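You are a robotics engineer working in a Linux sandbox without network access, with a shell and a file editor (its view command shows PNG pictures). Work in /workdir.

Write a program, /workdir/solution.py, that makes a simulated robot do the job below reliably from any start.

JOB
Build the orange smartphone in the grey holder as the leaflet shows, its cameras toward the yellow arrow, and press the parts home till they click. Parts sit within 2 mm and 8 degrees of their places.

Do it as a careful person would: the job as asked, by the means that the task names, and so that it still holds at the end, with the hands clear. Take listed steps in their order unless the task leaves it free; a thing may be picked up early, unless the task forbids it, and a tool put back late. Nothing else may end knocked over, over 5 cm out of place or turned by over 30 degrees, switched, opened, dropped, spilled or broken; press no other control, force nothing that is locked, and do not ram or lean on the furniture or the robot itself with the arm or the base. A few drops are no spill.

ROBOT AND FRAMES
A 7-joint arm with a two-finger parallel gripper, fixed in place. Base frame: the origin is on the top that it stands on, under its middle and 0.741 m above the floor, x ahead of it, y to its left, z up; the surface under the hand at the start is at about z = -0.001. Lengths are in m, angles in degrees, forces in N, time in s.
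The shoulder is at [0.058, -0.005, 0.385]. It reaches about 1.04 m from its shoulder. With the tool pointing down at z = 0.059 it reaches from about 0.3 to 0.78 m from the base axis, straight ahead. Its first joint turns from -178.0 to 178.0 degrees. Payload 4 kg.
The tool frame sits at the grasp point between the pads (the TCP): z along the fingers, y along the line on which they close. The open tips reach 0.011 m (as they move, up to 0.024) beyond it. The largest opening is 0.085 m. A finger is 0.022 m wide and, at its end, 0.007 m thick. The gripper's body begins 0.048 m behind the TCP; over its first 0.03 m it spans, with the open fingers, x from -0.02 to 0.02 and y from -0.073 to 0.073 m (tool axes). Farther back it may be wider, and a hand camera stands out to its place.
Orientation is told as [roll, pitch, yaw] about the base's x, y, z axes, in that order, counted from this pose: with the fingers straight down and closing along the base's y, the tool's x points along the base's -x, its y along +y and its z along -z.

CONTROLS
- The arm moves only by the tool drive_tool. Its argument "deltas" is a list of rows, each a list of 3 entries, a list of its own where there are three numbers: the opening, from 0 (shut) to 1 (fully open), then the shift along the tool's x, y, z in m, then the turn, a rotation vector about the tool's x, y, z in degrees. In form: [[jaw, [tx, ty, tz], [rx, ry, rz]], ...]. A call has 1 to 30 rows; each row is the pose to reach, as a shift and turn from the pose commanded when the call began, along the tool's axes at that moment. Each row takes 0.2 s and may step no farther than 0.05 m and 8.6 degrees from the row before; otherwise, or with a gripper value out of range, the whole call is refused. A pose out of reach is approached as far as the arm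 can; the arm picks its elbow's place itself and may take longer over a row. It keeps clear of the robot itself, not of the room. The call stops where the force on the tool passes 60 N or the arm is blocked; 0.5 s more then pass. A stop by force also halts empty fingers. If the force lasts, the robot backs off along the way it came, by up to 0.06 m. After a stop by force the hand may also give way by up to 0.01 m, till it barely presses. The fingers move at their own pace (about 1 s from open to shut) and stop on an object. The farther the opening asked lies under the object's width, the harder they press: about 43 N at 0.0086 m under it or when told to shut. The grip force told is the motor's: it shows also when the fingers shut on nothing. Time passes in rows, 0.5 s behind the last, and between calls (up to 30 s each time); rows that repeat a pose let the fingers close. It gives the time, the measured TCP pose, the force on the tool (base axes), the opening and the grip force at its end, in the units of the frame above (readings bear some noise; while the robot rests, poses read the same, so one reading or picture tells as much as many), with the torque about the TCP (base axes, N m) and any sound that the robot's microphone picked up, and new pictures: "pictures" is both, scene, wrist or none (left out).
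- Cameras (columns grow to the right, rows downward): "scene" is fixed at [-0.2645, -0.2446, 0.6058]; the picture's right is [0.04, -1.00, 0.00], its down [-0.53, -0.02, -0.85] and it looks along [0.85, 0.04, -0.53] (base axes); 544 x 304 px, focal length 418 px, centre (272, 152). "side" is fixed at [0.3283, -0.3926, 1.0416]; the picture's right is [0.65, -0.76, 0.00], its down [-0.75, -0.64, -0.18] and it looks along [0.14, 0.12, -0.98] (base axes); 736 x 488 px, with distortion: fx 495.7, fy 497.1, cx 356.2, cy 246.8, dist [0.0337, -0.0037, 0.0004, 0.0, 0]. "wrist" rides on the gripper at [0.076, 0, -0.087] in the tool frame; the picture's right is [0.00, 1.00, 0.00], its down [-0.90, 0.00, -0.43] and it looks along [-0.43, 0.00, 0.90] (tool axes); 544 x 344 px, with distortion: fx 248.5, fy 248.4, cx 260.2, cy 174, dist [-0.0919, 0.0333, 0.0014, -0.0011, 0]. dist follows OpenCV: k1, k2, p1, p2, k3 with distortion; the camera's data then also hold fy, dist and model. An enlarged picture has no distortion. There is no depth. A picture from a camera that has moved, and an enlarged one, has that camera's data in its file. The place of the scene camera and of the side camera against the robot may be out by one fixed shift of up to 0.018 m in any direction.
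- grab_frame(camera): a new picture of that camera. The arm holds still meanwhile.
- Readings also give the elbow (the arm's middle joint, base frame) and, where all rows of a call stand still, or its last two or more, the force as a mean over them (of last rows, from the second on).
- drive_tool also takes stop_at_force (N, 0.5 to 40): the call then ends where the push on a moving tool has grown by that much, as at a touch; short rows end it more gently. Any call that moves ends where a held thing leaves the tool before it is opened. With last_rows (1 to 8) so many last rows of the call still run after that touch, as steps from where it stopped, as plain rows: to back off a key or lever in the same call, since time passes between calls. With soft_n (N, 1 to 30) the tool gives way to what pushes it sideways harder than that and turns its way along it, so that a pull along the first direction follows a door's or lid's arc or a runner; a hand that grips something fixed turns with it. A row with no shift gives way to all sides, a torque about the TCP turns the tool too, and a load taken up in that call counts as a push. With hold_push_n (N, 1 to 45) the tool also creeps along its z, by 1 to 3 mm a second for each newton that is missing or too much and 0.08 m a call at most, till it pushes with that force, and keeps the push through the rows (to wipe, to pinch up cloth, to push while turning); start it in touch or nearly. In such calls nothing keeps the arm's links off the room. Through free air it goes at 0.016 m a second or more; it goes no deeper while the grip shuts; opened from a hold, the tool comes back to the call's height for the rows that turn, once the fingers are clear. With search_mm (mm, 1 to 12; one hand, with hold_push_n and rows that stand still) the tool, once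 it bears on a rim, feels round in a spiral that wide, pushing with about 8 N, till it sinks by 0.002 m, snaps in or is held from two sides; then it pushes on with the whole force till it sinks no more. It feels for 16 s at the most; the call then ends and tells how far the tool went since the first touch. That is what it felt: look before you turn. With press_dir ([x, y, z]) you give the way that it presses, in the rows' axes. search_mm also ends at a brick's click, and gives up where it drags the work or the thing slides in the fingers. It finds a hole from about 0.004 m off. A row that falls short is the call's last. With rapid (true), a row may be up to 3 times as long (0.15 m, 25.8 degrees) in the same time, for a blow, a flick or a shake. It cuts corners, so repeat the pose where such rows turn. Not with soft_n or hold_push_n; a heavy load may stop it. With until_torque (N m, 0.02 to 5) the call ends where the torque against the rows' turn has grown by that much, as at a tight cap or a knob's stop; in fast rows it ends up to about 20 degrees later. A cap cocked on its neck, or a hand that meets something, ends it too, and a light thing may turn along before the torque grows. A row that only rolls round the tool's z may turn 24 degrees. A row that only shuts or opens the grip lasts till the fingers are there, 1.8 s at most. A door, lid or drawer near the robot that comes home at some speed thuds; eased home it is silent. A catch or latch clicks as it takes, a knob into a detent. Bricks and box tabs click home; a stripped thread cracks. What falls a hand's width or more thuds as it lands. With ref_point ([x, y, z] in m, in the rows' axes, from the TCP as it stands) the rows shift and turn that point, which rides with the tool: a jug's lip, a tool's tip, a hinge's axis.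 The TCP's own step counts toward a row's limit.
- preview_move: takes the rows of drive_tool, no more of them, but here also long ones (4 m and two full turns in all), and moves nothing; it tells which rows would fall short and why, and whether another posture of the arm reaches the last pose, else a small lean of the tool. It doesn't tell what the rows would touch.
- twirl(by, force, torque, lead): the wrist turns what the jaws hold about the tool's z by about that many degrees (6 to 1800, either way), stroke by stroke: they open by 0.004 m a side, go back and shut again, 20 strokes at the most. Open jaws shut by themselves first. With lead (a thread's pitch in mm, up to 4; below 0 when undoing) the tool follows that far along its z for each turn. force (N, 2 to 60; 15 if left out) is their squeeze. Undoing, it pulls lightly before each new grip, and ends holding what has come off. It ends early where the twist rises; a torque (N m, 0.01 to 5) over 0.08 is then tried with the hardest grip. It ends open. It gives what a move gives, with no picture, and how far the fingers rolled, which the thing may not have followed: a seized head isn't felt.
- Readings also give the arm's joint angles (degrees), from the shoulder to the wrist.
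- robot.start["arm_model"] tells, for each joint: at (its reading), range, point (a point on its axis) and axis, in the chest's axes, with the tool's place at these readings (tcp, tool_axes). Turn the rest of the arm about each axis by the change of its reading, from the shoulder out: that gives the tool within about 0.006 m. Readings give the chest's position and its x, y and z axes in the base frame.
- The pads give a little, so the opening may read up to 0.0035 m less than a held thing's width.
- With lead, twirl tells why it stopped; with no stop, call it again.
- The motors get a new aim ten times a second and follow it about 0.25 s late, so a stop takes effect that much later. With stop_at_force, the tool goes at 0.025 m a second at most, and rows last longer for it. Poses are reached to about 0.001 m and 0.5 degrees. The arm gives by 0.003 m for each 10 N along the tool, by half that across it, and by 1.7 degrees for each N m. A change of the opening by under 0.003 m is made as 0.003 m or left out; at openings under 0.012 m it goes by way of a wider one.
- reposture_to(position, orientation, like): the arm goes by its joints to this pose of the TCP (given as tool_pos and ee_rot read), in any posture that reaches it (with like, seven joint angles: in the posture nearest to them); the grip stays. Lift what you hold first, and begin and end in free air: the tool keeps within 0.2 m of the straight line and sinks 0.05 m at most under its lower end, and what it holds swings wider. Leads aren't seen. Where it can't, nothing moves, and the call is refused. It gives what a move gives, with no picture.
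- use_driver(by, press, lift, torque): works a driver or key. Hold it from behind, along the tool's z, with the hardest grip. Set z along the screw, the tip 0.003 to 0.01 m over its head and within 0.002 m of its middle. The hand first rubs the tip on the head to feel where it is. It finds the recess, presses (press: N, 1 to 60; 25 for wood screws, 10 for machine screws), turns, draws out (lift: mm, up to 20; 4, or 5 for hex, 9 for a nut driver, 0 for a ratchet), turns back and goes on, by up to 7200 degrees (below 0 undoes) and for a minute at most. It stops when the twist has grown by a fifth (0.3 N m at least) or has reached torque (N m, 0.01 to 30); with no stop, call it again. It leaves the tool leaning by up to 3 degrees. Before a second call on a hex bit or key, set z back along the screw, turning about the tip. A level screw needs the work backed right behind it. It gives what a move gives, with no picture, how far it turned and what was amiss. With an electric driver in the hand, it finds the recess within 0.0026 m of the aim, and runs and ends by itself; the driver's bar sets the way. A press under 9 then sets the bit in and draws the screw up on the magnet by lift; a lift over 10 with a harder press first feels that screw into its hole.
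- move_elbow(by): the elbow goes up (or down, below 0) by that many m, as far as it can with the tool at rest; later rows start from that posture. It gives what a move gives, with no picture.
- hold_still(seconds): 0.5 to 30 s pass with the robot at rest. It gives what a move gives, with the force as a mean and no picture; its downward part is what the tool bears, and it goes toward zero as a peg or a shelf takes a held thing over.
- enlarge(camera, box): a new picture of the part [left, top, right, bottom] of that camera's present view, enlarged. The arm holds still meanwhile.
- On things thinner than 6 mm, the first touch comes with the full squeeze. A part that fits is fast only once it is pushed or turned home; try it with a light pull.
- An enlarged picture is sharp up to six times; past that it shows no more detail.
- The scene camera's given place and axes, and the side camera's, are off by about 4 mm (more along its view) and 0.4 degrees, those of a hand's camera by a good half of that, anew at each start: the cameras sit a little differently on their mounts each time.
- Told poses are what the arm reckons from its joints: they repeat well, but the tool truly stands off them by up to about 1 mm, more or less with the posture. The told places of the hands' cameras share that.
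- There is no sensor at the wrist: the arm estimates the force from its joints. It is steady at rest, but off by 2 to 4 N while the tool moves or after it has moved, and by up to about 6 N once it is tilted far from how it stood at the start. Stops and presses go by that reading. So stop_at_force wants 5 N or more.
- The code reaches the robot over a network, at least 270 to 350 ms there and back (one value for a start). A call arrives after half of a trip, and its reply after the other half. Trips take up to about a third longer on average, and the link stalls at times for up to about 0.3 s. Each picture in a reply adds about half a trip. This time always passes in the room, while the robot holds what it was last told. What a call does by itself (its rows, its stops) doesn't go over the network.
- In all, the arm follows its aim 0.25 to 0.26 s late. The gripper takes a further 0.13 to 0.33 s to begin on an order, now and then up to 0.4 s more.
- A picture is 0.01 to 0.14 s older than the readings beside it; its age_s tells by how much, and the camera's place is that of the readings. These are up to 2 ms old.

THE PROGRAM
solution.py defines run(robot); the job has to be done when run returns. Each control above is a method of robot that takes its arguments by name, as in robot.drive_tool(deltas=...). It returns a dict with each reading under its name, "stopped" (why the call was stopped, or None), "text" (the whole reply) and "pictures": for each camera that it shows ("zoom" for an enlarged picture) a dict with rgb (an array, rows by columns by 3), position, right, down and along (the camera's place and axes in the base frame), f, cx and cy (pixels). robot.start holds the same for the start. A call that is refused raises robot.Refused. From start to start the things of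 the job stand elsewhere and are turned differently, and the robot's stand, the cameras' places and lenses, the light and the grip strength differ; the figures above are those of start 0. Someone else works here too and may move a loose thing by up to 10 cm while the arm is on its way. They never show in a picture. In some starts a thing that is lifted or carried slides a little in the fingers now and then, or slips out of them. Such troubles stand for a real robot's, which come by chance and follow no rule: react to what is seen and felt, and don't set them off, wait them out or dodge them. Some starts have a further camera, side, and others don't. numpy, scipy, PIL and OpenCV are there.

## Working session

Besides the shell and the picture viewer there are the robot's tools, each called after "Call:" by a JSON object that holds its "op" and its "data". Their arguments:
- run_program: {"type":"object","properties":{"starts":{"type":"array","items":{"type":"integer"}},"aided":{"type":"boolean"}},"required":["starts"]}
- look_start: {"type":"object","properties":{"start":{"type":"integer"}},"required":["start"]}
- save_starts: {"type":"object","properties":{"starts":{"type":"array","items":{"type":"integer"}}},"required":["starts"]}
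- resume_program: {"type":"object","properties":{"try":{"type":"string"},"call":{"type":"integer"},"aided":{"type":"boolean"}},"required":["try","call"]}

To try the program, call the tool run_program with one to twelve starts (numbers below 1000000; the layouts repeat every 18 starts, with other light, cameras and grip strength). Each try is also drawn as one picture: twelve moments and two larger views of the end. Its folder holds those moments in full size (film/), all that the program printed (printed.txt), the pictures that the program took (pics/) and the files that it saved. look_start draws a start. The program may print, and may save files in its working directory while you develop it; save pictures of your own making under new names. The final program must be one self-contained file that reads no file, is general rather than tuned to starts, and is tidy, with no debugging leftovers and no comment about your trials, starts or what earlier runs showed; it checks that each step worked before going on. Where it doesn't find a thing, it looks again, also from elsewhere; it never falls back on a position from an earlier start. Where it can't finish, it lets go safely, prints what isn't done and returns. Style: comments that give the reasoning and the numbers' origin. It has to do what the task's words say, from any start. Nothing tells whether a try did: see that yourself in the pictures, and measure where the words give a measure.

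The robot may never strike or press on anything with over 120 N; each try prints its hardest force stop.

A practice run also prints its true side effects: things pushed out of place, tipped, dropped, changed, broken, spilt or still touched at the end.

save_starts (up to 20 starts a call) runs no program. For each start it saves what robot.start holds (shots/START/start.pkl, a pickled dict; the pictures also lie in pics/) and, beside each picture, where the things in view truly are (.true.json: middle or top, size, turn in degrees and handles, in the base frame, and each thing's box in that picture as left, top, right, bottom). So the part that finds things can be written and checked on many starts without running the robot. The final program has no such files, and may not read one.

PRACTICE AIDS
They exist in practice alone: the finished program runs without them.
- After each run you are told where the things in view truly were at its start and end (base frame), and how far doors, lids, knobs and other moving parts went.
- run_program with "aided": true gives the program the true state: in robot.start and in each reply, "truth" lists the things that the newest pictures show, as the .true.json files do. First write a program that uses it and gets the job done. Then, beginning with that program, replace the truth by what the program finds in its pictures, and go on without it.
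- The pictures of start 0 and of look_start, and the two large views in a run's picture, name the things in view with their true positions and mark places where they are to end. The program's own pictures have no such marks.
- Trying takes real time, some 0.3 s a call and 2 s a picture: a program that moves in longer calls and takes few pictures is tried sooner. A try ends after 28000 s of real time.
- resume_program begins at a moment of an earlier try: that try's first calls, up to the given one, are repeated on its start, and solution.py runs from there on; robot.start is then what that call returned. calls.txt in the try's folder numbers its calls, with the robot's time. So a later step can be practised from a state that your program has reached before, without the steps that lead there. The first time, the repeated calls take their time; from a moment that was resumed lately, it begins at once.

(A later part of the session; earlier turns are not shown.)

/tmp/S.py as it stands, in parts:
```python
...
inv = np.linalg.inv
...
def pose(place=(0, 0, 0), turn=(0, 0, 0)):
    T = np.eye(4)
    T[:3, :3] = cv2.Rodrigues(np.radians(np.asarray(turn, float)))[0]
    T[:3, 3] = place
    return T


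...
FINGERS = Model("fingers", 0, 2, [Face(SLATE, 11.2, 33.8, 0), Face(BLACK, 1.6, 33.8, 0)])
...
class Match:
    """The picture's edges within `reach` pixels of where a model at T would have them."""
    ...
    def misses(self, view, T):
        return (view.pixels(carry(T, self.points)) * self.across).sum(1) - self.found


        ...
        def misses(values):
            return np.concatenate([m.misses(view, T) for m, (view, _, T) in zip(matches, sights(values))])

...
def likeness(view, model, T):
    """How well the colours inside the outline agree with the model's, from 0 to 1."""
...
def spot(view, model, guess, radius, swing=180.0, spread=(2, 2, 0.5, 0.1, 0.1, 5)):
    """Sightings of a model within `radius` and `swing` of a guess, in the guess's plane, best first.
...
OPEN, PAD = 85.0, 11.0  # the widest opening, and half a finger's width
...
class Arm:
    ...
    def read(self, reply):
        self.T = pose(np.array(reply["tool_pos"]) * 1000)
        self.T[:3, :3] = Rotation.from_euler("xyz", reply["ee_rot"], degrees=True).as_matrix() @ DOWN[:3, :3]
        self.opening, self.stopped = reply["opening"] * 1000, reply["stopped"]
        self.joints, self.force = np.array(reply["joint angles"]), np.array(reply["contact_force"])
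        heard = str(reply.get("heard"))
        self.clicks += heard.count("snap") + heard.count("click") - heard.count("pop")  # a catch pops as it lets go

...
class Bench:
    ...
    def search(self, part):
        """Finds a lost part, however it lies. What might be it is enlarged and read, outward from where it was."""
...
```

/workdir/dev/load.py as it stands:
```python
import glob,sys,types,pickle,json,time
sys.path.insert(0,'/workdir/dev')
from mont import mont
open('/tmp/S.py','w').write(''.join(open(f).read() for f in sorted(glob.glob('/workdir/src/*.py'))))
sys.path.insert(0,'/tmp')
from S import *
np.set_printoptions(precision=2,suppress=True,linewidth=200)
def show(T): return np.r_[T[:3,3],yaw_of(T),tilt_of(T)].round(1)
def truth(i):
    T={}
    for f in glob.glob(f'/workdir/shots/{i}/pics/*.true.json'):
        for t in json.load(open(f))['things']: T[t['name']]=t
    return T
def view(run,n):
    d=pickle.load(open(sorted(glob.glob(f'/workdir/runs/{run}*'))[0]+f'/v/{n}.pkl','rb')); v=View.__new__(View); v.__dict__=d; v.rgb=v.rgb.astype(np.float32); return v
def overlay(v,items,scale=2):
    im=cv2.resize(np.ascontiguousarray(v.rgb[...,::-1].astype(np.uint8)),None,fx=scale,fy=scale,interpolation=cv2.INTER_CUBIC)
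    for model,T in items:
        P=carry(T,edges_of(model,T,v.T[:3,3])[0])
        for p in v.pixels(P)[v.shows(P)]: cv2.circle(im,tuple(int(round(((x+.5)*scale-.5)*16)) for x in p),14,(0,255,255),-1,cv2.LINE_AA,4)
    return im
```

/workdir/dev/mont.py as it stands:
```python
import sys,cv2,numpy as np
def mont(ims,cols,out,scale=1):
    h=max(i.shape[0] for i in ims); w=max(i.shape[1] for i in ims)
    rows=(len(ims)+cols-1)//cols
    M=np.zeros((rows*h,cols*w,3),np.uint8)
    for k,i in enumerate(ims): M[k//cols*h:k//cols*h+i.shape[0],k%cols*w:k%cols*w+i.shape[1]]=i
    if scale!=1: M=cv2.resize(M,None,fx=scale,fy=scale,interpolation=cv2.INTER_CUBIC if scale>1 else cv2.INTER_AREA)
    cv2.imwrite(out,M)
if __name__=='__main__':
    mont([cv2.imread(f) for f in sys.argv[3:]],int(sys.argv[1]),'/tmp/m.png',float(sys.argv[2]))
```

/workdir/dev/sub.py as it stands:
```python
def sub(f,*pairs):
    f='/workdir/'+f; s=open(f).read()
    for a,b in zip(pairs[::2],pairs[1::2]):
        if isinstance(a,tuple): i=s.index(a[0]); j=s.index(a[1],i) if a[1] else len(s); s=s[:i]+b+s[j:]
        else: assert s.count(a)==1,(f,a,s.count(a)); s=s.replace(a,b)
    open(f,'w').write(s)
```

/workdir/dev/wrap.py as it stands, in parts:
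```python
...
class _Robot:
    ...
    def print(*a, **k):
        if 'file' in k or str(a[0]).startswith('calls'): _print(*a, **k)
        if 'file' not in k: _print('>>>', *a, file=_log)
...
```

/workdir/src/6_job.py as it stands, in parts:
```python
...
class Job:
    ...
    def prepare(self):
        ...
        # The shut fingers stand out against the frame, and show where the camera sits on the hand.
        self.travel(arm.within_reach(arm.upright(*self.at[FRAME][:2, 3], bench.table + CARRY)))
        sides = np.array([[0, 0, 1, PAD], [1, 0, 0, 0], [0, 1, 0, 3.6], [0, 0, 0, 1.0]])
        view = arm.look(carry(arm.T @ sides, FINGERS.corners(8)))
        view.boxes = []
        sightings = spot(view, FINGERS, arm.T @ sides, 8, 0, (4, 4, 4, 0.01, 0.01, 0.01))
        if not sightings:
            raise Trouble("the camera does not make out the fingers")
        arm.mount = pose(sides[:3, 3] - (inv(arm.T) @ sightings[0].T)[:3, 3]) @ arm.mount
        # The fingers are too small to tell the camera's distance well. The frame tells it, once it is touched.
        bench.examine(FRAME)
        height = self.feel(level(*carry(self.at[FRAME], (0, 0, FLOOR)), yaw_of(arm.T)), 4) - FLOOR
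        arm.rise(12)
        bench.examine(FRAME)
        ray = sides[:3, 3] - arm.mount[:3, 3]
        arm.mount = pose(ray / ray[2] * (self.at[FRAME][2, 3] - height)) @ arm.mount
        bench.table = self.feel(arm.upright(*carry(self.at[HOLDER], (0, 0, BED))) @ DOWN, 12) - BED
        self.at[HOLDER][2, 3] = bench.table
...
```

View /tmp/m.png

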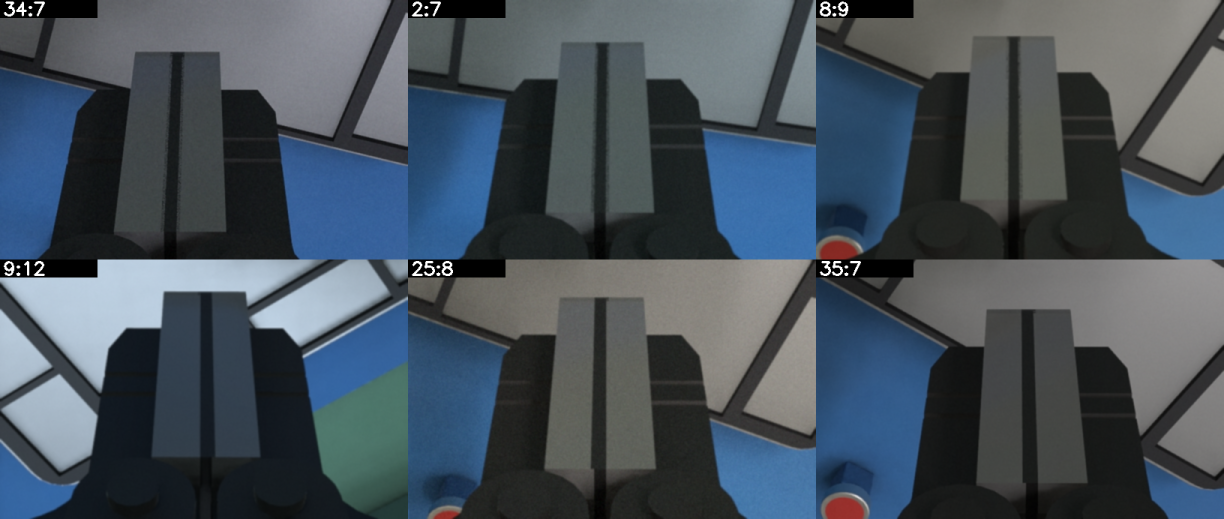

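```bash
cd /workdir && cat dev/wrap.py; cat dev/resid.py | head -30; ls dev
```

```text
# ---- DEV WRAPPER
import pickle, sys, time, traceback, os
np.set_printoptions(precision=2, suppress=True, linewidth=200)
_log = open('log.txt', 'w', buffering=1); _N = [0]; TRUTH = {}
def show(T): return str(np.r_[T[:3, 3], yaw_of(T), tilt_of(T)].round(2).tolist())
def dbg(*a): print('   #', *a, file=_log)
class _Robot:
    def __init__(s, r):
        s._r = r; s.start = r.start; s.Refused = r.Refused
        for t in r.start.get('truth') or []: TRUTH[t['name']] = t
    def __getattr__(s, n):
        def call(**k):
            _N[0] += 1
            if _N[0] > CFG.get('calls', 9e9) or time.time() - _T0 > CFG.get('real', 9e9): raise SystemExit('limit')
            who = '<'.join(f.name for f in traceback.extract_stack()[::-1][1:7] if f.name not in ('command', '_drive2', '_pick2'))
            try: r = getattr(s._r, n)(**k)
            except s.Refused as e: print(_N[0], n, who, 'REFUSED', e, file=_log); raise
            for t in r.get('truth') or []: TRUTH[t['name']] = t
            o = {a: b for a, b in k.items() if a not in ('deltas', 'camera', 'position', 'orientation', 'like')}
            if 'tool_pos' in r:
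                extra = {a: b for a, b in r.items() if a not in s.start and a not in ('truth', 'pictures') and 'mean' not in a and 'joints allow' not in a and 'stopped' not in a}
                odd = [l for l in r['text'].split('\n') if l.split(':')[0] not in r and not l.startswith('stopped')]
                if odd: extra['TEXT'] = odd
                print(_N[0], who, len(k.get('deltas', [])), o or '', 't', r['time'], (np.array(r['tool_pos']) * 1000).round(1).tolist(), r['ee_rot'], 'F', r['contact_force'], 'o', round(r['opening'] * 1000, 1), r['gripper_force'],
                      np.round(r['joint angles']).astype(int).tolist() if 'travel' in who else '', (r['stopped'] or '')[11:50], extra or '', file=_log)
            else: print(_N[0], who, o, file=_log)
            return r
        return call
os.makedirs('v', exist_ok=True)
_look = Arm.look
def _look2(s, *a, **k):
    v = _look(s, *a, **k); v.n = _N[0]; v.tool = s.T
    d = dict(v.__dict__); d['rgb'] = np.clip(v.rgb + .5, 0, 255).astype(np.uint8); pickle.dump(d, open(f'v/{v.n}.pkl', 'wb'))
    return v
Arm.look = _look2
def draw(v, model, T):
    if not hasattr(v, 'im'): v.im = np.ascontiguousarray(np.clip(v.rgb[..., ::-1], 0, 255).astype(np.uint8))
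    P = carry(T, edges_of(model, T, v.T[:3, 3])[0])
    for p in v.pixels(P)[v.shows(P)]: cv2.circle(v.im, tuple(int(round(x * 16)) for x in p), 10, (0, 255, 255), -1, cv2.LINE_AA, 4)
    cv2.putText(v.im, str(getattr(v, 'n', 0)), (4, 18), 0, .6, (255, 0, 255), 2); cv2.imwrite(f'v/{getattr(v, "n", 0)}.jpg', v.im)
_fit = fit
def fit(model, views, T, *a, **k):
    R, share = _fit(model, views, T, *a, **k)
    who = traceback.extract_stack()[-2].name
    if who != 'spot':
        dbg('fit', who, model.name, [getattr(v, 'n', 0) for v in views], show(R), 'd', (inv(T) @ R)[:3, 3], turn_of(inv(T) @ R), 'share %.2f' % share)
        for v in views: draw(v, model, R)
    return R, share
_spot = spot
def spot(view, model, *a, **k):
    t = time.process_time(); S = _spot(view, model, *a, **k)
    if S and S[0].score > .25 and not any(f.name in ("survey", "find_holder", "search", "readings", "audit") for f in traceback.extract_stack()): dbg('spot', model.name, getattr(view, 'n', 0), [(round(float(s.score), 2), show(s.T)) for s in S[:2]], '%.1fs' % (time.process_time() - t)); draw(view, model, S[0].T)
    return S
def _wrap(cls, name, after):
    f = getattr(cls, name)
    def g(s, *a, **k):
        r = f(s, *a, **k); after(s, r, *a); return r
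    setattr(cls, name, g)
_wrap(Job, 'plan', lambda s, h, step: dbg('RES plan', step.part.name, ([step.part] + step.part.overturned).index(s.bench.shape(step.part)), show(s.at[step.part]), h and ('w', h.grip.width, 'yaw', round(yaw_of(h.grip.T)), 'shift', round(float(h.grip.shift), 1), 'lean', h.grip.lean, 'foot 0', 'turn', 0 if h.direct else f'tip{h.release:.0f}', 'doubts', int(s.bench.doubts(s.at[step.part] @ h.grip.T)))))
_wrap(Job, 'inspect', lambda s, m, step: dbg('RES inspect', _N[0], step.part.name, show(inv(s.seat(step)) @ s.at[step.part])))
_loc = Job.locate
def _loc2(s, base, view):
    T = s.at[base]; _loc(s, base, view); d = inv(T) @ s.at[base]; draw(view, base, s.at[base])
    dbg('fit locate', base.name, [view.n], show(s.at[base]), 'd', show(d))
    if norm(d[:2, 3]) > .7 and base is not HOLDER: dbg('RES shift %.1f' % norm(d[:2, 3]))
Job.locate = _loc2
_wrap(Job, 'nudge', lambda s, m, step: dbg('RES nudge', _N[0]))
_wrap(Job, 'feel', lambda s, z, T, d: dbg('RES feel', _N[0], 'z %.2f off %.2f' % (z, z - T[2, 3])))
_wrap(Job, 'check_hold', lambda s, r, v: dbg('RES hold', v.n, (s.hold.grip.T @ s.hold.T)[:3, 3], turn_of(s.hold.grip.T @ s.hold.T), 'o %.1f' % s.arm.opening))
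_wrap(Bench, 'search', lambda s, r, p: dbg('RES search', _N[0], show(s.at[p]), 'cpu %.0f' % time.process_time()))
_wrap(Bench, 'examine', lambda s, r, p: dbg('RES examine', r.n, ([p] + p.overturned).index(s.shape(p)), show(s.at[p])))
_wrap(Bench, 'readings', lambda s, r, p, v, *a: (dbg('readings', v.n, [(round(float(x.score), 2), ([p] + p.overturned).index(x.shape), show(x.T)) for x in r[:2]]), r and draw(v, r[0].shape, r[0].T)))
_wrap(Job, 'drag_out', lambda s, r, p: dbg('RES drag'))
_wrap(Job, 'swing', lambda s, r, p: dbg('RES swing'))
_wrap(Bench, 'survey', lambda s, r, *a: dbg('RES survey', _N[0], 'missing', [x.name for x in a[0] if x not in s.at], 'cpu %.0f' % time.process_time()))
MODELS = {m.name: m for m in [HOLDER] + [x.part for x in STEPS]}
_fp = Job.fit_part; _ALL = list(STEPS)
def _fp2(s, step):
    os.makedirs('state', exist_ok=True)
    pickle.dump(dict(at={m.name: T for m, T in s.at.items()}, built=[_ALL.index(x) for x in s.built], clicked=[_ALL.index(x) for x in s.clicked], steps=[_ALL.index(x) for x in STEPS], table=s.bench.table, mount=s.arm.mount, jaw=s.arm.jaw, stands={m.name: b for m, b in s.bench.stands.items()}, last={m.name: b for m, b in s.bench.last.items()}, n=_N[0], mats=np.packbits(s.bench.mats > 0), fallen=[m.name for m in s.bench.fallen],
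                     start=_START[0], over=[({k: x for k, x in v.__dict__.items() if k not in ('rgb', 'im')}, a) for v, a in s.bench.overviews]), open(f'state/{_N[0]}.pkl', 'wb'))
    dbg('RES ======', step.part.name, 'call', _N[0], 'real %.0f' % (time.time() - _T0))
    if os.path.exists('/workdir/STOP') or step.part.name == CFG.get('stop'): raise SystemExit('stop')
    _TRIES[step] = _TRIES.get(step, 0) + 1
    if _TRIES[step] > CFG.get('tries', 99):
        if step.part is FRAME or not CFG.get('skip'): raise SystemExit('tries')
        print('SKIP'); STEPS[:] = [x for x in STEPS if x is not step and x.base is not step.part]; return
    return _fp(s, step)
_TRIES = {}
Job.fit_part = _fp2
_START = [None]; _T0 = time.time()
import json
CFG = json.load(open('/workdir/dev/cfg.json'))
_prep = Job.prepare
def _prep2(s):
    if not _STATE: return _prep(s)
    d = _STATE[0]; s.arm.read(_STATE[1]); s.arm.mount, s.arm.jaw, s.bench.table = d['mount'], d['jaw'], d['table']; s.bench.stands, s.bench.last = ({MODELS[k]: b for k, b in d[f].items()} for f in ('stands', 'last'))
    s.at.update({MODELS[k]: T for k, T in d['at'].items()}); s.built, s.clicked, STEPS[:] = ([_ALL[k] for k in d[f]] for f in ('built', 'clicked', 'steps'))
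    s.bench.mats = np.unpackbits(d['mats'])[:s.bench.mats.size].reshape(s.bench.mats.shape) - .5; s.bench.fallen = {MODELS[k] for k in d['fallen']}
    for vd, a in d['over']:
        v = View.__new__(View); v.__dict__ = vd; s.bench.overviews.append((v, a))
Job.prepare = _prep2
_STATE = []
_run0 = run
def _run(robot):
    if 'wrist' not in robot.start.get('pictures', {}):
        if 'cases' in CFG: CFG.update(min(CFG['cases'], key=lambda c: abs(c['time'] - robot.start['time'])))
        d = pickle.load(open(CFG['state'], 'rb')); _STATE[:] = d, robot.start; robot.start = d['start']; _N[0] = d['n']
    _START[0] = robot.start
    if CFG.get('only'): STEPS[:] = [x for x in STEPS if any(k in x.part.name for k in CFG['only'])]
    _run0(robot)
def run(robot):
    t = time.time()
    global print
    _print = print
    def print(*a, **k):
        if 'file' in k or str(a[0]).startswith('calls'): _print(*a, **k)
        if 'file' not in k: _print('>>>', *a, file=_log)
    try: _run(_Robot(robot))
    except BaseException: print(traceback.format_exc()[-100:]); dbg(traceback.format_exc())
    print('calls', _N[0], 'real %.0f cpu %.0f' % (time.time() - t, time.process_time()))
import builtins; print = builtins.print
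# forced drops for testing the recovery: cfg "drop" = chance per first carry
_rng = np.random.default_rng(); _DROP = [None, set()]
_drive = Arm.drive; _pick = Job.pick
def _pick2(s, step):
    _DROP[0] = None
    if step not in _DROP[1] and _rng.random() < CFG.get('drop', 0):
        _DROP[1].add(step); _DROP[0] = int(_rng.choice([_rng.integers(2, 8), _rng.integers(8, 24), _rng.integers(8, 24), _rng.integers(24, 45)]))
    _pick(s, step)
def _drive2(s, poses, rest=3, **o):
    if _DROP[0] is not None and s.holds() and s.opening > s.jaw + 5 and len(poses) > 1:
        if _DROP[0] < len(poses):
            k, _DROP[0] = _DROP[0], None; dbg('RES drop')
            steps = [inv(s.T) @ T for T in (poses + poses[-1:] * 3)[:k + 4]]
            s.command('drive_tool', True, deltas=[[(s.jaw if j <= k else min(s.opening + 8, OPEN)) / OPEN, (S[:3, 3] / 1000).tolist(), turn_of(S).tolist()] for j, S in enumerate(steps)])
            s.stopped = 'the held thing left the tool'; raise Trouble('forced')
        _DROP[0] -= len(poses)
    _drive(s, poses, rest, **o)
if CFG.get('drop'): Arm.drive = _drive2; Job.pick = _pick2
# resid.py run part : mean outward residual (mm) per face side, from 'fit pick' / inspect views
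from load import *
import re
part=[s.part for s in STEPS if sys.argv[2] in s.part.name][0]
ims=[]
for r in sorted(glob.glob(f'/workdir/runs/{sys.argv[1]}*')):
    L=open(r+'/log.txt').read(); found=[]
    for m in re.finditer(rf"fit pick {part.name} \[(\d+)\] (\[[^\]]*\])",L): found.append((int(m[1]),eval(m[2])))
    for m in re.finditer(rf"look<inspect.*\n.*spot {part.name} (\d+) \[\([\d.]+, '(\[[^\]]*\])",L.replace('enlarge ','').replace('<_look2','')): found.append((int(m[1]),eval(m[2])))
    for n,p in found[:int(sys.argv[3]) if len(sys.argv)>3 else 9]:
        v=view(r.split('/')[-1],n); T=level(*p[:4])
        if '-o' in sys.argv: T=fit(Model('o',1,2,part.faces[:1]),[v],T,(2,2,.01,.01,.01,5))[0]
        eye=carry(inv(T),v.T[:3,3]); top=part.faces[0].z; k=14 if part.size.max()<32 else 7
        w,h=(part.size/2+2); xs=np.arange(-w,w,1/k); ys=np.arange(h,-h,-1/k)
        im=np.clip(v.sample(v.pixels(carry(T,np.dstack([*np.meshgrid(xs,ys),np.full((len(ys),len(xs)),top)])))),0,255)
        im=np.ascontiguousarray((255*(im/255)**.7)[...,::-1].astype(np.uint8))
        P=edges_of(part,T,v.T[:3,3])[0]; ray=eye-P; P=P+ray*(top-P[:,2:])/ray[:,2:]
        for p in P: cv2.circle(im,(int((p[0]+w)*k*16),int((h-p[1])*k*16)),12,(0,255,255),-1,cv2.LINE_AA,4)
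        cv2.putText(im,f'{n} {eye[0]/eye[2]:.2f} {eye[1]/eye[2]:.2f}',(2,14),0,.5,(255,0,255),1); ims.append(im)
mont(ims,2 if len(ims)<5 else 3,'/tmp/m.png',1)
a.py
aud.py
b.py
base.py
build.sh
cases.py
cfg.json
close.py
code.sh
conf.py
cpl.py
crops.py
e1.py
e2.py
e3.py
e4.py
hand.py
hb.py
hs.py
l.sh
load.py
loc.py
masks.py
mont.py
pb.py
recon.py
reg.py
resid.py
s.py
sub.py
sv.py
t.py
v.sh
vis.py
w.sh
wrap.py
x0.py
x1.py
x10.py
x11.py
x12.py
x13.py
x14.py
x15.py
x2.py
x3.py
x4.py
x5.py
x6.py
x7.py
x8.py
x9.py
```

```bash
cd /workdir && cat dev/load.py; cat > dev/fing.py <<'E'
from load import *
import re
sides = np.array([[0, 0, 1, PAD], [1, 0, 0, 0], [0, 1, 0, 3.6], [0, 0, 0, 1.0]])
for r in sorted(glob.glob('/workdir/runs/0[234]*_start*')):
    try: L=open(r+'/log.txt').read()
    except: continue
    m=re.search(r'\n(\d+) look<_look2<prepare',L)
    if not m: continue
    try: v=view(r.split('/')[-1],int(m[1]))
    except Exception as e: continue
    v.boxes=[]; out=[]
    for k in (0,1):
        if k: v.rgb=cv2.GaussianBlur(v.rgb,(0,0),sigmaX=float(sys.argv[1]),sigmaY=float(sys.argv[2]))
        S=spot(v,FINGERS,v.tool@sides,8,0,(4,4,4,.01,.01,.01))
        out.append(' '.join('%.2f/%.2f %s'%(s.score,likeness(v,FINGERS,s.T),((inv(v.tool)@s.T)[:3,3]-sides[:3,3]).round(1)) for s in S[:1])+' '+str([round(float(s.score),2) for s in S[1:]]))
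    print(r.split('/')[-1],' | '.join(out))
E
cd dev && python3 fing.py 0.5 2 | tail -45
```

```text
import glob,sys,types,pickle,json,time
sys.path.insert(0,'/workdir/dev')
from mont import mont
open('/tmp/S.py','w').write(''.join(open(f).read() for f in sorted(glob.glob('/workdir/src/*.py'))))
sys.path.insert(0,'/tmp')
from S import *
np.set_printoptions(precision=2,suppress=True,linewidth=200)
def show(T): return np.r_[T[:3,3],yaw_of(T),tilt_of(T)].round(1)
def truth(i):
    T={}
    for f in glob.glob(f'/workdir/shots/{i}/pics/*.true.json'):
        for t in json.load(open(f))['things']: T[t['name']]=t
    return T
def view(run,n):
    d=pickle.load(open(sorted(glob.glob(f'/workdir/runs/{run}*'))[0]+f'/v/{n}.pkl','rb')); v=View.__new__(View); v.__dict__=d; v.rgb=v.rgb.astype(np.float32); return v
def overlay(v,items,scale=2):
    im=cv2.resize(np.ascontiguousarray(v.rgb[...,::-1].astype(np.uint8)),None,fx=scale,fy=scale,interpolation=cv2.INTER_CUBIC)
    for model,T in items:
        P=carry(T,edges_of(model,T,v.T[:3,3])[0])
        for p in v.pixels(P)[v.shows(P)]: cv2.circle(im,tuple(int(round(((x+.5)*scale-.5)*16)) for x in p),14,(0,255,255),-1,cv2.LINE_AA,4)
    return im
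033_start5 0.82/0.99 [-0.4 -2.8 -0.2] [0.27, 0.26] | 0.79/0.99 [-1.  -2.8  0.5] [0.28, 0.24]
033_start7 0.88/0.99 [ 0.6 -0.6 -3.3] [0.38, 0.32] | 0.90/0.99 [ 0.6 -0.6 -3.3] [0.35, 0.32]
033_start9 0.65/0.91 [-2.6 -0.1  3.5] [0.44, 0.22] | 0.65/0.91 [-2.6 -0.1  3.5] [0.34, 0.25]
034_start0 0.80/0.96 [-2.1  0.7  3.1] [0.3, 0.29] | 0.78/0.96 [-2.9  0.8  4.5] [0.28, 0.27]
034_start10 0.73/0.99 [-3.6  1.4 -1.8] [0.35, 0.28] | 0.71/0.99 [-3.7  1.4 -1.8] [0.35, 0.25]
034_start12 0.78/0.96 [ 0.1 -2.3 -4.6] [0.22, 0.1] | 0.69/0.96 [-1.2 -2.4 -3.2] [0.2, 0.1]
034_start14 0.73/1.00 [-2.7 -0.3  1.9] [0.39, 0.33] | 0.72/1.00 [-2.7 -0.3  1.9] [0.4, 0.26]
034_start16 0.74/0.98 [-4.1  0.2 -0.6] [0.28, 0.25] | 0.68/0.98 [-5.1  0.2  1. ] [0.27, 0.24]
034_start5 0.78/0.99 [-0.3 -2.4 -0.3] [0.42, 0.41] | 0.78/0.99 [-0.6 -2.4 -0. ] [0.42, 0.4]
039_start0 0.79/0.96 [-1.9  0.4  2.7] [0.35, 0.35] | 0.77/0.96 [-3.   0.4  4.6] [0.35, 0.34]
039_start1 0.97/0.99 [-0.4 -3.5 -2.2] [] | 0.94/0.99 [-0.5 -3.5 -2.1] []
039_start11 0.74/1.00 [-3.3 -1.3  1.2] [0.39, 0.26] | 0.69/1.00 [-3.4 -1.3  1.4] [0.36, 0.25]
039_start12 0.78/0.96 [ 0.2 -2.3 -4.7] [0.23, 0.1] | 0.69/0.96 [-1.1 -2.4 -3.3] [0.19, 0.1]
039_start14 0.72/1.00 [-2.7  0.   1.8] [0.51, 0.47] | 0.70/1.00 [-2.7  0.   1.8] [0.48, 0.48]
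039_start16 0.83/0.98 [-2.8 -0.1 -2.5] [0.35, 0.25] | 0.73/0.98 [-4.7 -0.1  0.5] [0.35, 0.25]
039_start2 0.37/0.99 [-2.2 -1.5  0.4] [0.27, 0.25] | 0.89/0.99 [-2.3 -1.7  0.5] [0.27, 0.25]
039_start3 0.93/0.99 [-0.2 -0.4  4.2] [] | 0.94/0.99 [-0.2 -0.4  4.2] []
039_start4 0.76/0.98 [-0.3  0.3 -2.6] [0.34, 0.31] | 0.68/0.98 [-1.1  0.3 -1.2] [0.33, 0.3]
039_start5 0.79/0.99 [-0.4 -2.4 -0.2] [0.4, 0.37] | 0.78/0.98 [-0.4 -2.4 -0.2] [0.41, 0.37]
039_start6 0.87/0.98 [ 1.2  1.  -4.7] [0.38, 0.35] | 0.77/0.98 [ 1.   1.  -4.6] [0.35, 0.29]
039_start9 0.58/0.83 [-2.5  0.2  3.5] [0.45, 0.32] | 0.58/0.83 [-2.6  0.2  3.5] [0.39, 0.32]
040_start0 0.80/0.96 [-2.3  0.8  3.4] [0.3, 0.29] | 0.78/0.96 [-3.   0.8  4.5] [0.28, 0.28]
040_start12 0.78/0.96 [ 0.1 -2.3 -4.6] [0.23, 0.1] | 0.78/0.96 [-0.5 -2.3 -3.9] [0.22, 0.09]
040_start13 0.83/0.97 [ 0.3  0.2 -2.8] [0.31, 0.25] | 0.80/0.97 [ 0.3  0.2 -2.8] [0.3, 0.22]
040_start15 0.90/0.98 [-1.4 -1.4  0.9] [] | 0.88/0.98 [-1.4 -1.4  0.9] [0.45, 0.42]
040_start17 0.78/0.97 [-2.1 -1.  -0.8] [0.31, 0.23] | 0.76/0.97 [-2.2 -1.  -0.7] [0.3, 0.26]
040_start19 0.91/0.96 [ 0.8  1.3 -2.5] [] | 0.90/0.95 [ 0.9  1.3 -2.5] [0.33, 0.22]
040_start2 0.83/0.99 [-2.6 -1.7  0.9] [0.28, 0.25] | 0.68/0.99 [-4.3 -1.7  3.8] [0.26, 0.26]
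040_start3 0.96/1.00 [-0.3 -0.4  4.3] [] | 0.95/0.99 [-0.3 -0.4  4.3] []
040_start4 0.75/0.98 [-0.3  0.3 -2.7] [0.34, 0.33] | 0.41/0.98 [ 0.5  0.1 -3.9] [0.34, 0.32]
040_start6 0.82/0.98 [ 1.1  0.7 -4.7] [0.4, 0.33] | 0.76/0.98 [ 1.   0.7 -4.5] [0.39, 0.23]
040_start7 0.87/0.99 [ 0.5 -0.7 -3.2] [0.37, 0.23] | 0.84/0.99 [ 0.5 -0.7 -3.1] [0.35, 0.25]
040_start8 0.41/0.98 [-2.  -0.8  2.3] [0.29, 0.28] | 0.35/0.98 [-1.9 -0.8  2.1] [0.28, 0.28]
045_start21 0.91/0.99 [ 1.1  1.5 -2.7] [] | 0.88/0.99 [ 1.   1.5 -2.7] [0.47, 0.33]
045_start23 0.92/1.00 [-1.4 -0.6  1.6] [] | 0.90/0.99 [-1.4 -0.6  1.6] [0.34, 0.31]
045_start25 0.69/0.98 [-2.2 -1.4  0.9] [0.41, 0.4] | 0.66/0.98 [-2.2 -1.4  0.8] [0.37, 0.36]
045_start27 0.83/0.98 [-3.4 -1.2 -3.9] [0.28, 0.0] | 0.66/0.98 [-5.  -1.2 -2.2] [0.28, 0.0]
045_start28 0.74/1.00 [-1.2 -1.4 -1.3] [0.42, 0.28] | 0.70/1.00 [-1.3 -1.4 -1.3] [0.41, 0.32]
045_start29 0.86/0.99 [ 1.4  1.  -3.9] [0.33, 0.3] | 0.82/0.99 [ 1.4  1.  -3.9] [0.34, 0.29]
045_start30 0.82/0.98 [-0.4  0.4  3.1] [0.47, 0.39] | 0.80/0.98 [-0.4  0.4  3.1] [0.44, 0.41]
045_start31 0.84/0.99 [-2.1  0.7 -0.1] [0.51, 0.35] | 0.81/0.99 [-2.1  0.7 -0.1] [0.29, 0.26]
045_start32 0.73/0.99 [-2.  -0.2  0.7] [0.35, 0.26] | 0.70/0.99 [-2.  -0.2  0.7] [0.35, 0.24]
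045_start34 0.31/0.64 [-1.2  2.9 -3.3] [0.25, 0.12] | 0.31/0.64 [-1.2  2.9 -3.3] [0.19, 0.12]
045_start35 0.77/0.99 [-3.3  0.8  0.3] [0.35, 0.11] | 0.68/0.99 [-3.4  0.8  0.9] [0.33, 0.11]
045_start37 0.81/1.00 [-1.3 -2.1 -3.5] [0.23, 0.12] | 0.75/0.99 [-1.3 -2.1 -3.5] [0.22, 0.12]
```

```bash
cd /workdir/dev && cat > /tmp/f2.py <<'E'
import sys; sys.path.insert(0,'/workdir/dev')
from load import *
sides = np.array([[0, 0, 1, PAD], [1, 0, 0, 0], [0, 1, 0, 3.6], [0, 0, 0, 1.0]])
ims=[]
for r,n in (('045_start34',7),('040_start8',9),('039_start2',7),('045_start35',7)):
    v=view(r,n); v.boxes=[]
    S=spot(v,FINGERS,v.tool@sides,8,0,(4,4,4,.01,.01,.01))
    for s in S:
        m=Match(v,FINGERS,s.T,2); known=m.kinds[0]
        print(r,'%.2f %.2f'%(s.score,likeness(v,FINGERS,s.T)),((inv(v.tool)@s.T)[:3,3]-sides[:3,3]).round(1),'w',(m.weight>0)[known].mean().round(2),'skew',(m.skew<.6)[known].mean().round(2),'miss',np.median(m.misses(v,s.T)[known]).round(2),np.median(m.misses(v,s.T)[~known]).round(2))
    s=max(S,key=lambda s:likeness(v,FINGERS,s.T)); ims.append(overlay(v,[(FINGERS,s.T)],2)[60:688,280:760])
mont(ims,4,'/tmp/m.png',.75)
E
python3 /tmp/f2.py
```

```text
045_start34 0.31 0.64 [-1.2  2.9 -3.3] w 0.37 skew 0.85 miss 1.75 0.56
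045_start34 0.25 1.00 [-0.9 -3.5 -3.6] w 0.99 skew 0.99 miss 1.8 -0.02
045_start34 0.12 0.51 [-3.  -8.6 -1.3] w 0.12 skew 0.71 miss 2.25 0.32
040_start8 0.41 0.98 [-2.  -0.8  2.3] w 0.92 skew 1.0 miss 1.58 0.06
040_start8 0.29 0.78 [ 0.9 -7.  -7.9] w 0.37 skew 0.95 miss 1.75 1.75
040_start8 0.28 0.74 [ 0.8 -7.  -2.6] w 0.37 skew 0.95 miss 1.75 1.75
039_start2 0.37 0.99 [-2.2 -1.5  0.4] w 0.96 skew 1.0 miss -0.59 0.0
039_start2 0.27 0.74 [ 0.4  4.7 -7.3] w 0.36 skew 0.82 miss 1.75 1.75
039_start2 0.25 0.67 [ 0.4  4.7 -3. ] w 0.37 skew 0.83 miss 1.75 1.75
045_start35 0.77 0.99 [-3.3  0.8  0.3] w 1.0 skew 1.0 miss 0.01 1.75
045_start35 0.35 0.70 [-3.1 -5.6 -0.2] w 0.38 skew 0.96 miss 1.75 0.15
045_start35 0.11 0.47 [-0.4  5.6 -4. ] w 0.13 skew 0.95 miss 2.25 1.75
```

View /tmp/m.png

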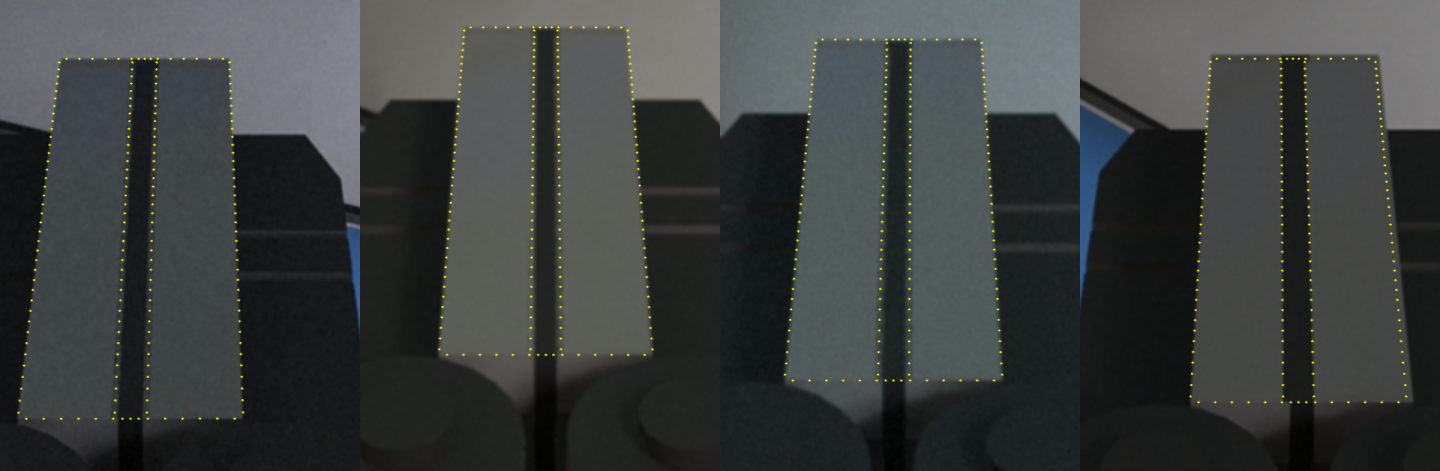

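```bash
cd /workdir && python3 - <<'E'
exec(open('dev/sub.py').read())
sub('src/6_job.py','''        arm.mount = pose(sides[:3, 3] - (inv(arm.T) @ sightings[0].T)[:3, 3]) @ arm.mount
''','''        # The seam between the pads narrows with the grip's strength, so colours count for more than edges here.
        fingers = max(sightings, key=lambda s: s.score * likeness(view, FINGERS, s.T) ** 4)
        arm.mount = pose(sides[:3, 3] - (inv(arm.T) @ fingers.T)[:3, 3]) @ arm.mount
''')
E
cat src/2_kit.py | sed -n 1,233p
```

```text
# ------------------------------------------------------------------- the kit
# Sizes, patterns and colours are measured on enlarged pictures of the kit. A model's
# origin is the middle of its underside; +y is the end that goes toward the arrow.

STEEL, WHITE, BLACK, SLATE = (150, 150, 148), (185, 185, 180), (45, 45, 48), (100, 103, 112)
GOLD, COPPER, RED, ORANGE = (175, 138, 48), (170, 98, 52), (165, 45, 42), (195, 72, 42)
GREEN, BLUE, LENS, INK = (45, 108, 62), (40, 62, 120), (45, 55, 105), (15, 17, 27)


@dataclass
class Face:
    """A level rounded rectangle of one colour.

    Where a wall has the colour of the face above it, the edge that shows is the wall's
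    foot. `near` and `far` give that height for the sides toward and away from the camera.
    """
    colour: tuple
    w: float
    h: float
    z: float
    r: float = 0.0
    x: float = 0.0
    y: float = 0.0
    near: float = None
    far: float = None
    exact: bool = True  # whether the outline is true to the thing

    def depth(self, points):
        """How far points lie inside the outline (negative outside)."""
        d = abs(points[..., :2] - (self.x, self.y)) - (self.w / 2 - self.r, self.h / 2 - self.r)
        return self.r - norm(np.maximum(d, 0), axis=-1) - np.minimum(d.max(-1), 0)

    def outline(self, step):
        """Rows of x, y, outward normal, near height and far height along the outline."""
        a, b, rows = self.w / 2 - self.r, self.h / 2 - self.r, []

        def spread(half):
            n = int(np.ceil(2 * half / step)) if half > 0.35 else 0
            return ((np.arange(n) + 0.5) * 2 / max(n, 1) - 1) * half

        for s in (1, -1):
            rows += [(u, s * self.h / 2, 0, s) for u in spread(a)]
            rows += [(s * self.w / 2, u, s, 0) for u in spread(b)]
        if self.r > 1.2 or not rows:
            n = 4 * int(np.ceil(2 * self.r / step))
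            for t in (np.arange(n) + 0.5) * 2 * np.pi / n:
                c, s = np.cos(t), np.sin(t)
                rows.append((np.sign(c) * a + self.r * c, np.sign(s) * b + self.r * s, c, s))
        heights = [self.z if z is None else z for z in (self.near, self.far)]
        return np.array([(x + self.x, y + self.y, nx, ny, *heights) for x, y, nx, ny in rows])


def disc(colour, d, z, **more):
    return Face(colour, d, d, z, d / 2, **more)


def grid(colour, w, h, z, xs, ys, **more):
    return [Face(colour, w, h, z, x=x, y=y, **more) for x in xs for y in ys]


class Model:
    """How a thing looks from above: faces painted one over the other."""

    def __init__(self, name, height, folds, faces, rim=True, behind=None, legs=0.0):
        self.name, self.faces, self.height, self.behind = name, faces, height, behind
        self.legs = legs  # a bracket is a thin plate on two legs of this height, at its ends along x
        self.folds = folds  # it looks the same after 1/folds of a turn; 0 if it is round
        self.size = np.array([2 * max(abs(f.x) + f.w / 2 for f in faces),
                              2 * max(abs(f.y) + f.h / 2 for f in faces)])
        self.colours = np.array([f.colour for f in faces] + [behind or BLACK], float)
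        outlines = [f.outline(np.sqrt(self.size.prod()) / 40 + 0.4) for f in faces if f.exact]
        edges = np.vstack(outlines)
        inner, outer = (self.face_at(edges[:, :2] + s * edges[:, 2:4]) for s in (-0.1, 0.1))
        step = self.colours[outer] - self.colours[inner]
        keep = np.where(outer < 0, rim, step.any(1))
        # The colour step across an edge is known, except at the rim, where anything may lie behind.
        # Metal brightens and darkens with the light, so of a small step only the change of hue counts.
        step -= step.mean(1, keepdims=True) * (abs(step.mean(1, keepdims=True)) < 40)
        known = ((outer >= 0) | bool(behind)) & (norm(step, axis=1) > 10)
        step *= (known / np.maximum(norm(step, axis=1), 1))[:, None]
        self.edges, self.steps = edges[keep], step[keep]
        self.widths = np.repeat([min(f.w, f.h) for f in faces if f.exact], [len(o) for o in outlines])[keep]
        # Points away from all edges, with the face that each lies on, for comparing colours.
        points = (np.random.default_rng(0).random((300, 2)) - 0.5) * self.size
        index, clear = self.face_at(points), np.min([abs(f.depth(points)) for f in faces], 0)
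        keep = (index >= 0) & (clear > 0.2 + self.size.min() / 100)
        self.patches = np.c_[points, self.height_at(points)][keep], index[keep]

    @functools.lru_cache(maxsize=None)
    def blurred(self, blur):
        """The colours at the patches when details are smeared over `blur` mm."""
        points, own = self.patches
        index = self.face_at(points[:, None, :2] + blur * np.random.default_rng(0).normal(size=(24, 2)))
        return self.colours[np.where(index < 0, own[:, None], index)].mean(1)

    def overturned(self):
        """The plain shapes that a fallen part may show: on its back and, if it is stout, on a side."""
        body, (w, h), t = self.faces[0], self.size, self.height
        folds = 2 if self.folds == 1 else self.folds
        back = Face(body.colour, w, h, t - self.legs - 0.3, body.r, near=body.near if t > 5 else None)
        return [Model(self.name, t, folds, [back], behind=self.behind, legs=self.legs)] + [
            Model(self.name, high, 2, [Face(body.colour, long - 0.6, t, high - 0.4)])
            for long, high in {(w, h), (h, w)} if high < 4.5 * t]

    def face_at(self, points):
        index = np.full(points.shape[:-1], -1)
        for k, face in enumerate(self.faces):
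            index[face.depth(points) > 0] = k
        return index

    def height_at(self, points):
        return np.array([face.z for face in self.faces] + [-np.inf])[self.face_at(points)]

    def corners(self, margin=0.0):
        x, y = self.size / 2 + margin
        return np.array(list(itertools.product((-x, x), (-y, y), (0, self.height))))

    def box(self, T, margin=0.0):
        corners = self.corners(margin)
        return T, corners[0], corners[-1]


FLOOR, RIM = 2.4, 3.8  # heights of the frame's pocket floors and of the walls between them

JACK = Model("headphone jack", 4.2, 2, [
    Face(GREEN, 7, 14, 4.0, 0.8), *grid(GOLD, 1.5, 2.2, 4.2, (-2, 2), (-4, 0, 4))])
EARPIECE = Model("earpiece", 3.4, 2, [Face(STEEL, 15, 9, 3.1, 0.8), Face(BLACK, 12, 6, 3.4, 1.5)])
FRONT_CAMERA = Model("front camera", 4.0, 4, [
    Face(GOLD, 9, 9, 3.7, 0.8), disc(BLACK, 6.4, 4), disc(LENS, 1.4, 4)])
REAR_CAMERA = Model("rear camera", 5.0, 4, [
    Face(STEEL, 12, 12, 4.6, 0.8), disc(BLACK, 9.4, 5), disc(LENS, 2, 5)])
MOTOR = Model("vibration motor", 3.4, 0, [disc(STEEL, 9.9, 3.1), disc(RED, 8, 3.4)])
CARD_READER = Model("memory card reader", 3.2, 2, [
    Face(STEEL, 11, 14, 2.9, 0.8), *grid(GOLD, 0.8, 8, 3.2, np.arange(-3.5, 4, 1.4), (0,))])
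SIM_READER = Model("sim reader", 3.2, 2, [
    Face(STEEL, 11, 24, 2.9, 0.8), *grid(BLACK, 2, 4, 3.2, (-2.4, 2.4), (-7, 0, 7))])
SPEAKER = Model("loudspeaker", 4.2, 2, [
    Face(BLACK, 19, 15, 3.9, 1.5, near=0.5), Face(SLATE, 14, 10, 4.2, 2)])
PORT_BOARD = Model("charging port board", 4.2, 1, [
    Face(GREEN, 28, 15, 1.5, 1, near=0.8), Face(STEEL, 8.8, 7, 4.2, 0.8, 2.6, -4, exact=False),
    Face(BLACK, 8, 3.4, 2.6, 0, -8, 3.7, near=1.6),
    *[Face(STEEL, 0.8, 1.5, 1.6, x=x, y=y) for x, y in ((-2.67, 5.5), (4.9, 5.25), (-9.87, -1.15))],
    *[Face(STEEL, 1.5, 0.8, 1.6, x=x, y=y) for x, y in ((5.33, 3.52), (-9.24, 0.52), (-6.97, -5.69), (-5.67, 0))]])
MAIN_BOARD = Model("main board", 2.6, 1, [
    Face(BLUE, 50, 22, 2.6, 1), Face(WHITE, 3.8, 13.2, 2.6, x=21.6),
    Face(GOLD, 14.55, 16.55, 1.6, 0.8, 11, near=2.6), Face(BLUE, 12.5, 14.5, 1.6, 0.5, 11),
    Face(GOLD, 24.55, 16.55, 1.6, 0.8, -10.5, near=2.6), Face(BLUE, 22.5, 14.5, 1.6, 0.5, -10.5),
    Face(BLACK, 8, 9, 1.6, x=11), Face(BLACK, 11, 11, 1.6, x=-13), Face(BLACK, 5, 7, 1.6, x=-3.5, y=2)])
SMALL_SHIELD = Model("small shield", 2.8, 2, [
    Face(COPPER, 14, 16, 2.5, 0.6), *grid(BLACK, 1, 1, 2.8, (-3.5, 3.5), (-4, 0, 4), r=0.5)])
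LARGE_SHIELD = Model("large shield", 2.8, 2, [
    Face(STEEL, 24, 16, 2.5, 0.6), *grid(BLACK, 1, 1, 2.8, (-6, 6), (-4, 0, 4), r=0.5)])
BATTERY = Model("battery", 4.6, 1, [
    Face(BLACK, 40, 57, 4.2, 1.5, near=0.5), Face(WHITE, 38, 49, 4.6, 0.5, y=-3),
    Face(COPPER, 38, 5.6, 4.6, y=24.9)], rim=False)  # its black rim does not show on the frame
WIDE_BRACKET = Model("wide bracket", 4.8, 2, [
    Face(BLACK, 53.2, 21, 4.6, near=3.8), Face(SLATE, 40, 14, 4.8)], legs=3.6)
NARROW_BRACKET = Model("narrow bracket", 4.2, 2, [
    Face(WHITE, 52.6, 14, 4.0), *grid(GOLD, 40, 1.4, 4.2, (0,), (-3, 3))], legs=3.0)
COVER = Model("orange cover", 7.8, 1, [
    Face(ORANGE, 59, 126, 7.8, 8, near=0), disc(GOLD, 8, 6.8, y=26),
    disc(BLACK, 10, 7.1, x=-18, y=51)], behind=SLATE)  # all else is less orange
COVER_PATCH = Model("patch of the cover", 7.8, 0, [disc(ORANGE, 7, 7.8)])
SENSOR = Model("fingerprint sensor", 2.8, 0, [disc(STEEL, 11.8, 2.5), disc(WHITE, 10, 2.8, exact=False)])
# In some light the sensor's steel is as bright as its white face. Only the edge between them tells its top from its back.
SENSOR_FACE = Model("sensor's face", 2.8, 0, [disc(STEEL, 11.8, 2.5), disc(WHITE, 10, 2.8)], rim=False)
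GLASS = Model("camera glass", 2.8, 4, [
    Face(STEEL, 15, 15, 2.5, 1.5), Face(INK, 13, 13, 2.8, 1), disc(LENS, 7, 2.8)])

# The middles of the frame's pockets, which are 0.3 mm wider all round than their parts.
POCKETS = {JACK: (22, 50), EARPIECE: (-2, 53), FRONT_CAMERA: (12, 53), REAR_CAMERA: (-18, 51),
           MOTOR: (21, -32), CARD_READER: (21, -16), SIM_READER: (21, 6), SPEAKER: (15, -50),
           PORT_BOARD: (-10.5, -50), MAIN_BOARD: (0, 31.5), BATTERY: (-6.5, -10.5)}
FRAME = Model("frame", RIM, 1, [
    Face(STEEL, 59, 126, FLOOR, 8), Face(BLACK, 56.4, 123.4, RIM, 6.7, near=FLOOR),
    *[Face(STEEL, *(part.size + 0.6), FLOOR, 0 if part.folds else 5.3, x, y, near=RIM)
      for part, (x, y) in POCKETS.items()]], rim=False)  # its shiny rim shows several edges

# The holder's bed carries the frame. The arrow is drawn as a disc inside its triangle.
PLATE, BED = 10.2, 24.0
SCREW_HEADS = grid(WHITE, 7.6, 7.6, PLATE + 1, (-42.5, 42.5), (-79, 79), r=3.8)
HOLDER = Model("holder", BED, 1, [
    Face(SLATE, 101, 174, PLATE, 6, near=0), Face(BLACK, 45, 134, BED, near=PLATE),
    *grid(BLACK, 67, 16, BED + 3, (0,), (-59, 59), near=PLATE), *SCREW_HEADS,
    disc(GOLD, 13, BED, y=75, exact=False)])
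HOLDER_BOXES = [((-50.5, -87, 0), (50.5, 87, PLATE + 1)), ((-22.5, -67, 0), (22.5, 87, BED))] + [
    ((x - 5.5, y - 8, 0), (x + 5.5, y + 8, BED + 3.9)) for x in (-28, 28) for y in (-59, 59)]

# The sides of the two shut fingers as the wrist camera sees them, with the slit between the pads.
FINGERS = Model("fingers", 0, 2, [Face(SLATE, 11.2, 33.8, 0), Face(BLACK, 1.6, 33.8, 0)])


@dataclass(eq=False)
class Step:
    """A part, what it goes onto, and its seat there."""
    part: Model
    base: Model
    seat: np.ndarray
    proud: float = 0.0  # how far a catch holds it above its seat until it is pressed; 0 if it drops in
    walls: float = 1.6  # how high above the seat something is in its way
    entry: tuple = (0, 0, 4.5)  # where it comes in from

    @property
    def release(self):
        """A catch takes hold of its part some 2 mm up. Were the part still in the fingers, the frame would shake."""
        return 3.6 * bool(self.proud)

    @property
    def hover(self):
        """The height above the seat at which the part is lined up."""
        return max(self.walls + 0.35, self.release)


def pocket(part, proud=0.0, **more):
    return Step(part, FRAME, level(*POCKETS[part], FLOOR), proud, **more)


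# The leaflet's steps 2 to 12, one to a line. Within a line, the order leaves room for the fingers.
STEPS = [
    Step(FRAME, HOLDER, level(z=BED), walls=6),
    pocket(JACK), pocket(EARPIECE),
    pocket(FRONT_CAMERA, 1.4), pocket(REAR_CAMERA, 1.4),
    pocket(MOTOR), pocket(CARD_READER), pocket(SIM_READER),
    pocket(PORT_BOARD, 1.4), pocket(SPEAKER),
    pocket(MAIN_BOARD, 1.4, entry=(0, -1.4, 0)),  # from above it would catch the jack, 0.5 mm away
    Step(LARGE_SHIELD, MAIN_BOARD, level(-10.5, 0, 1.8), 1.2), Step(SMALL_SHIELD, MAIN_BOARD, level(11, 0, 1.8), 1.2),
    pocket(BATTERY, 1.4, walls=4.2),
    *[Step(bracket, FRAME, level(0, y, RIM), 1.4, walls=4.6) for bracket, y in ((WIDE_BRACKET, 31.5), (NARROW_BRACKET, -50))],
    Step(COVER, FRAME, level(z=FLOOR), 1.4, walls=7),
    Step(SENSOR, COVER, level(0, 26, 6.8), 1.2), Step(GLASS, COVER, level(-18, 51, 6.8), 1.2)]
```

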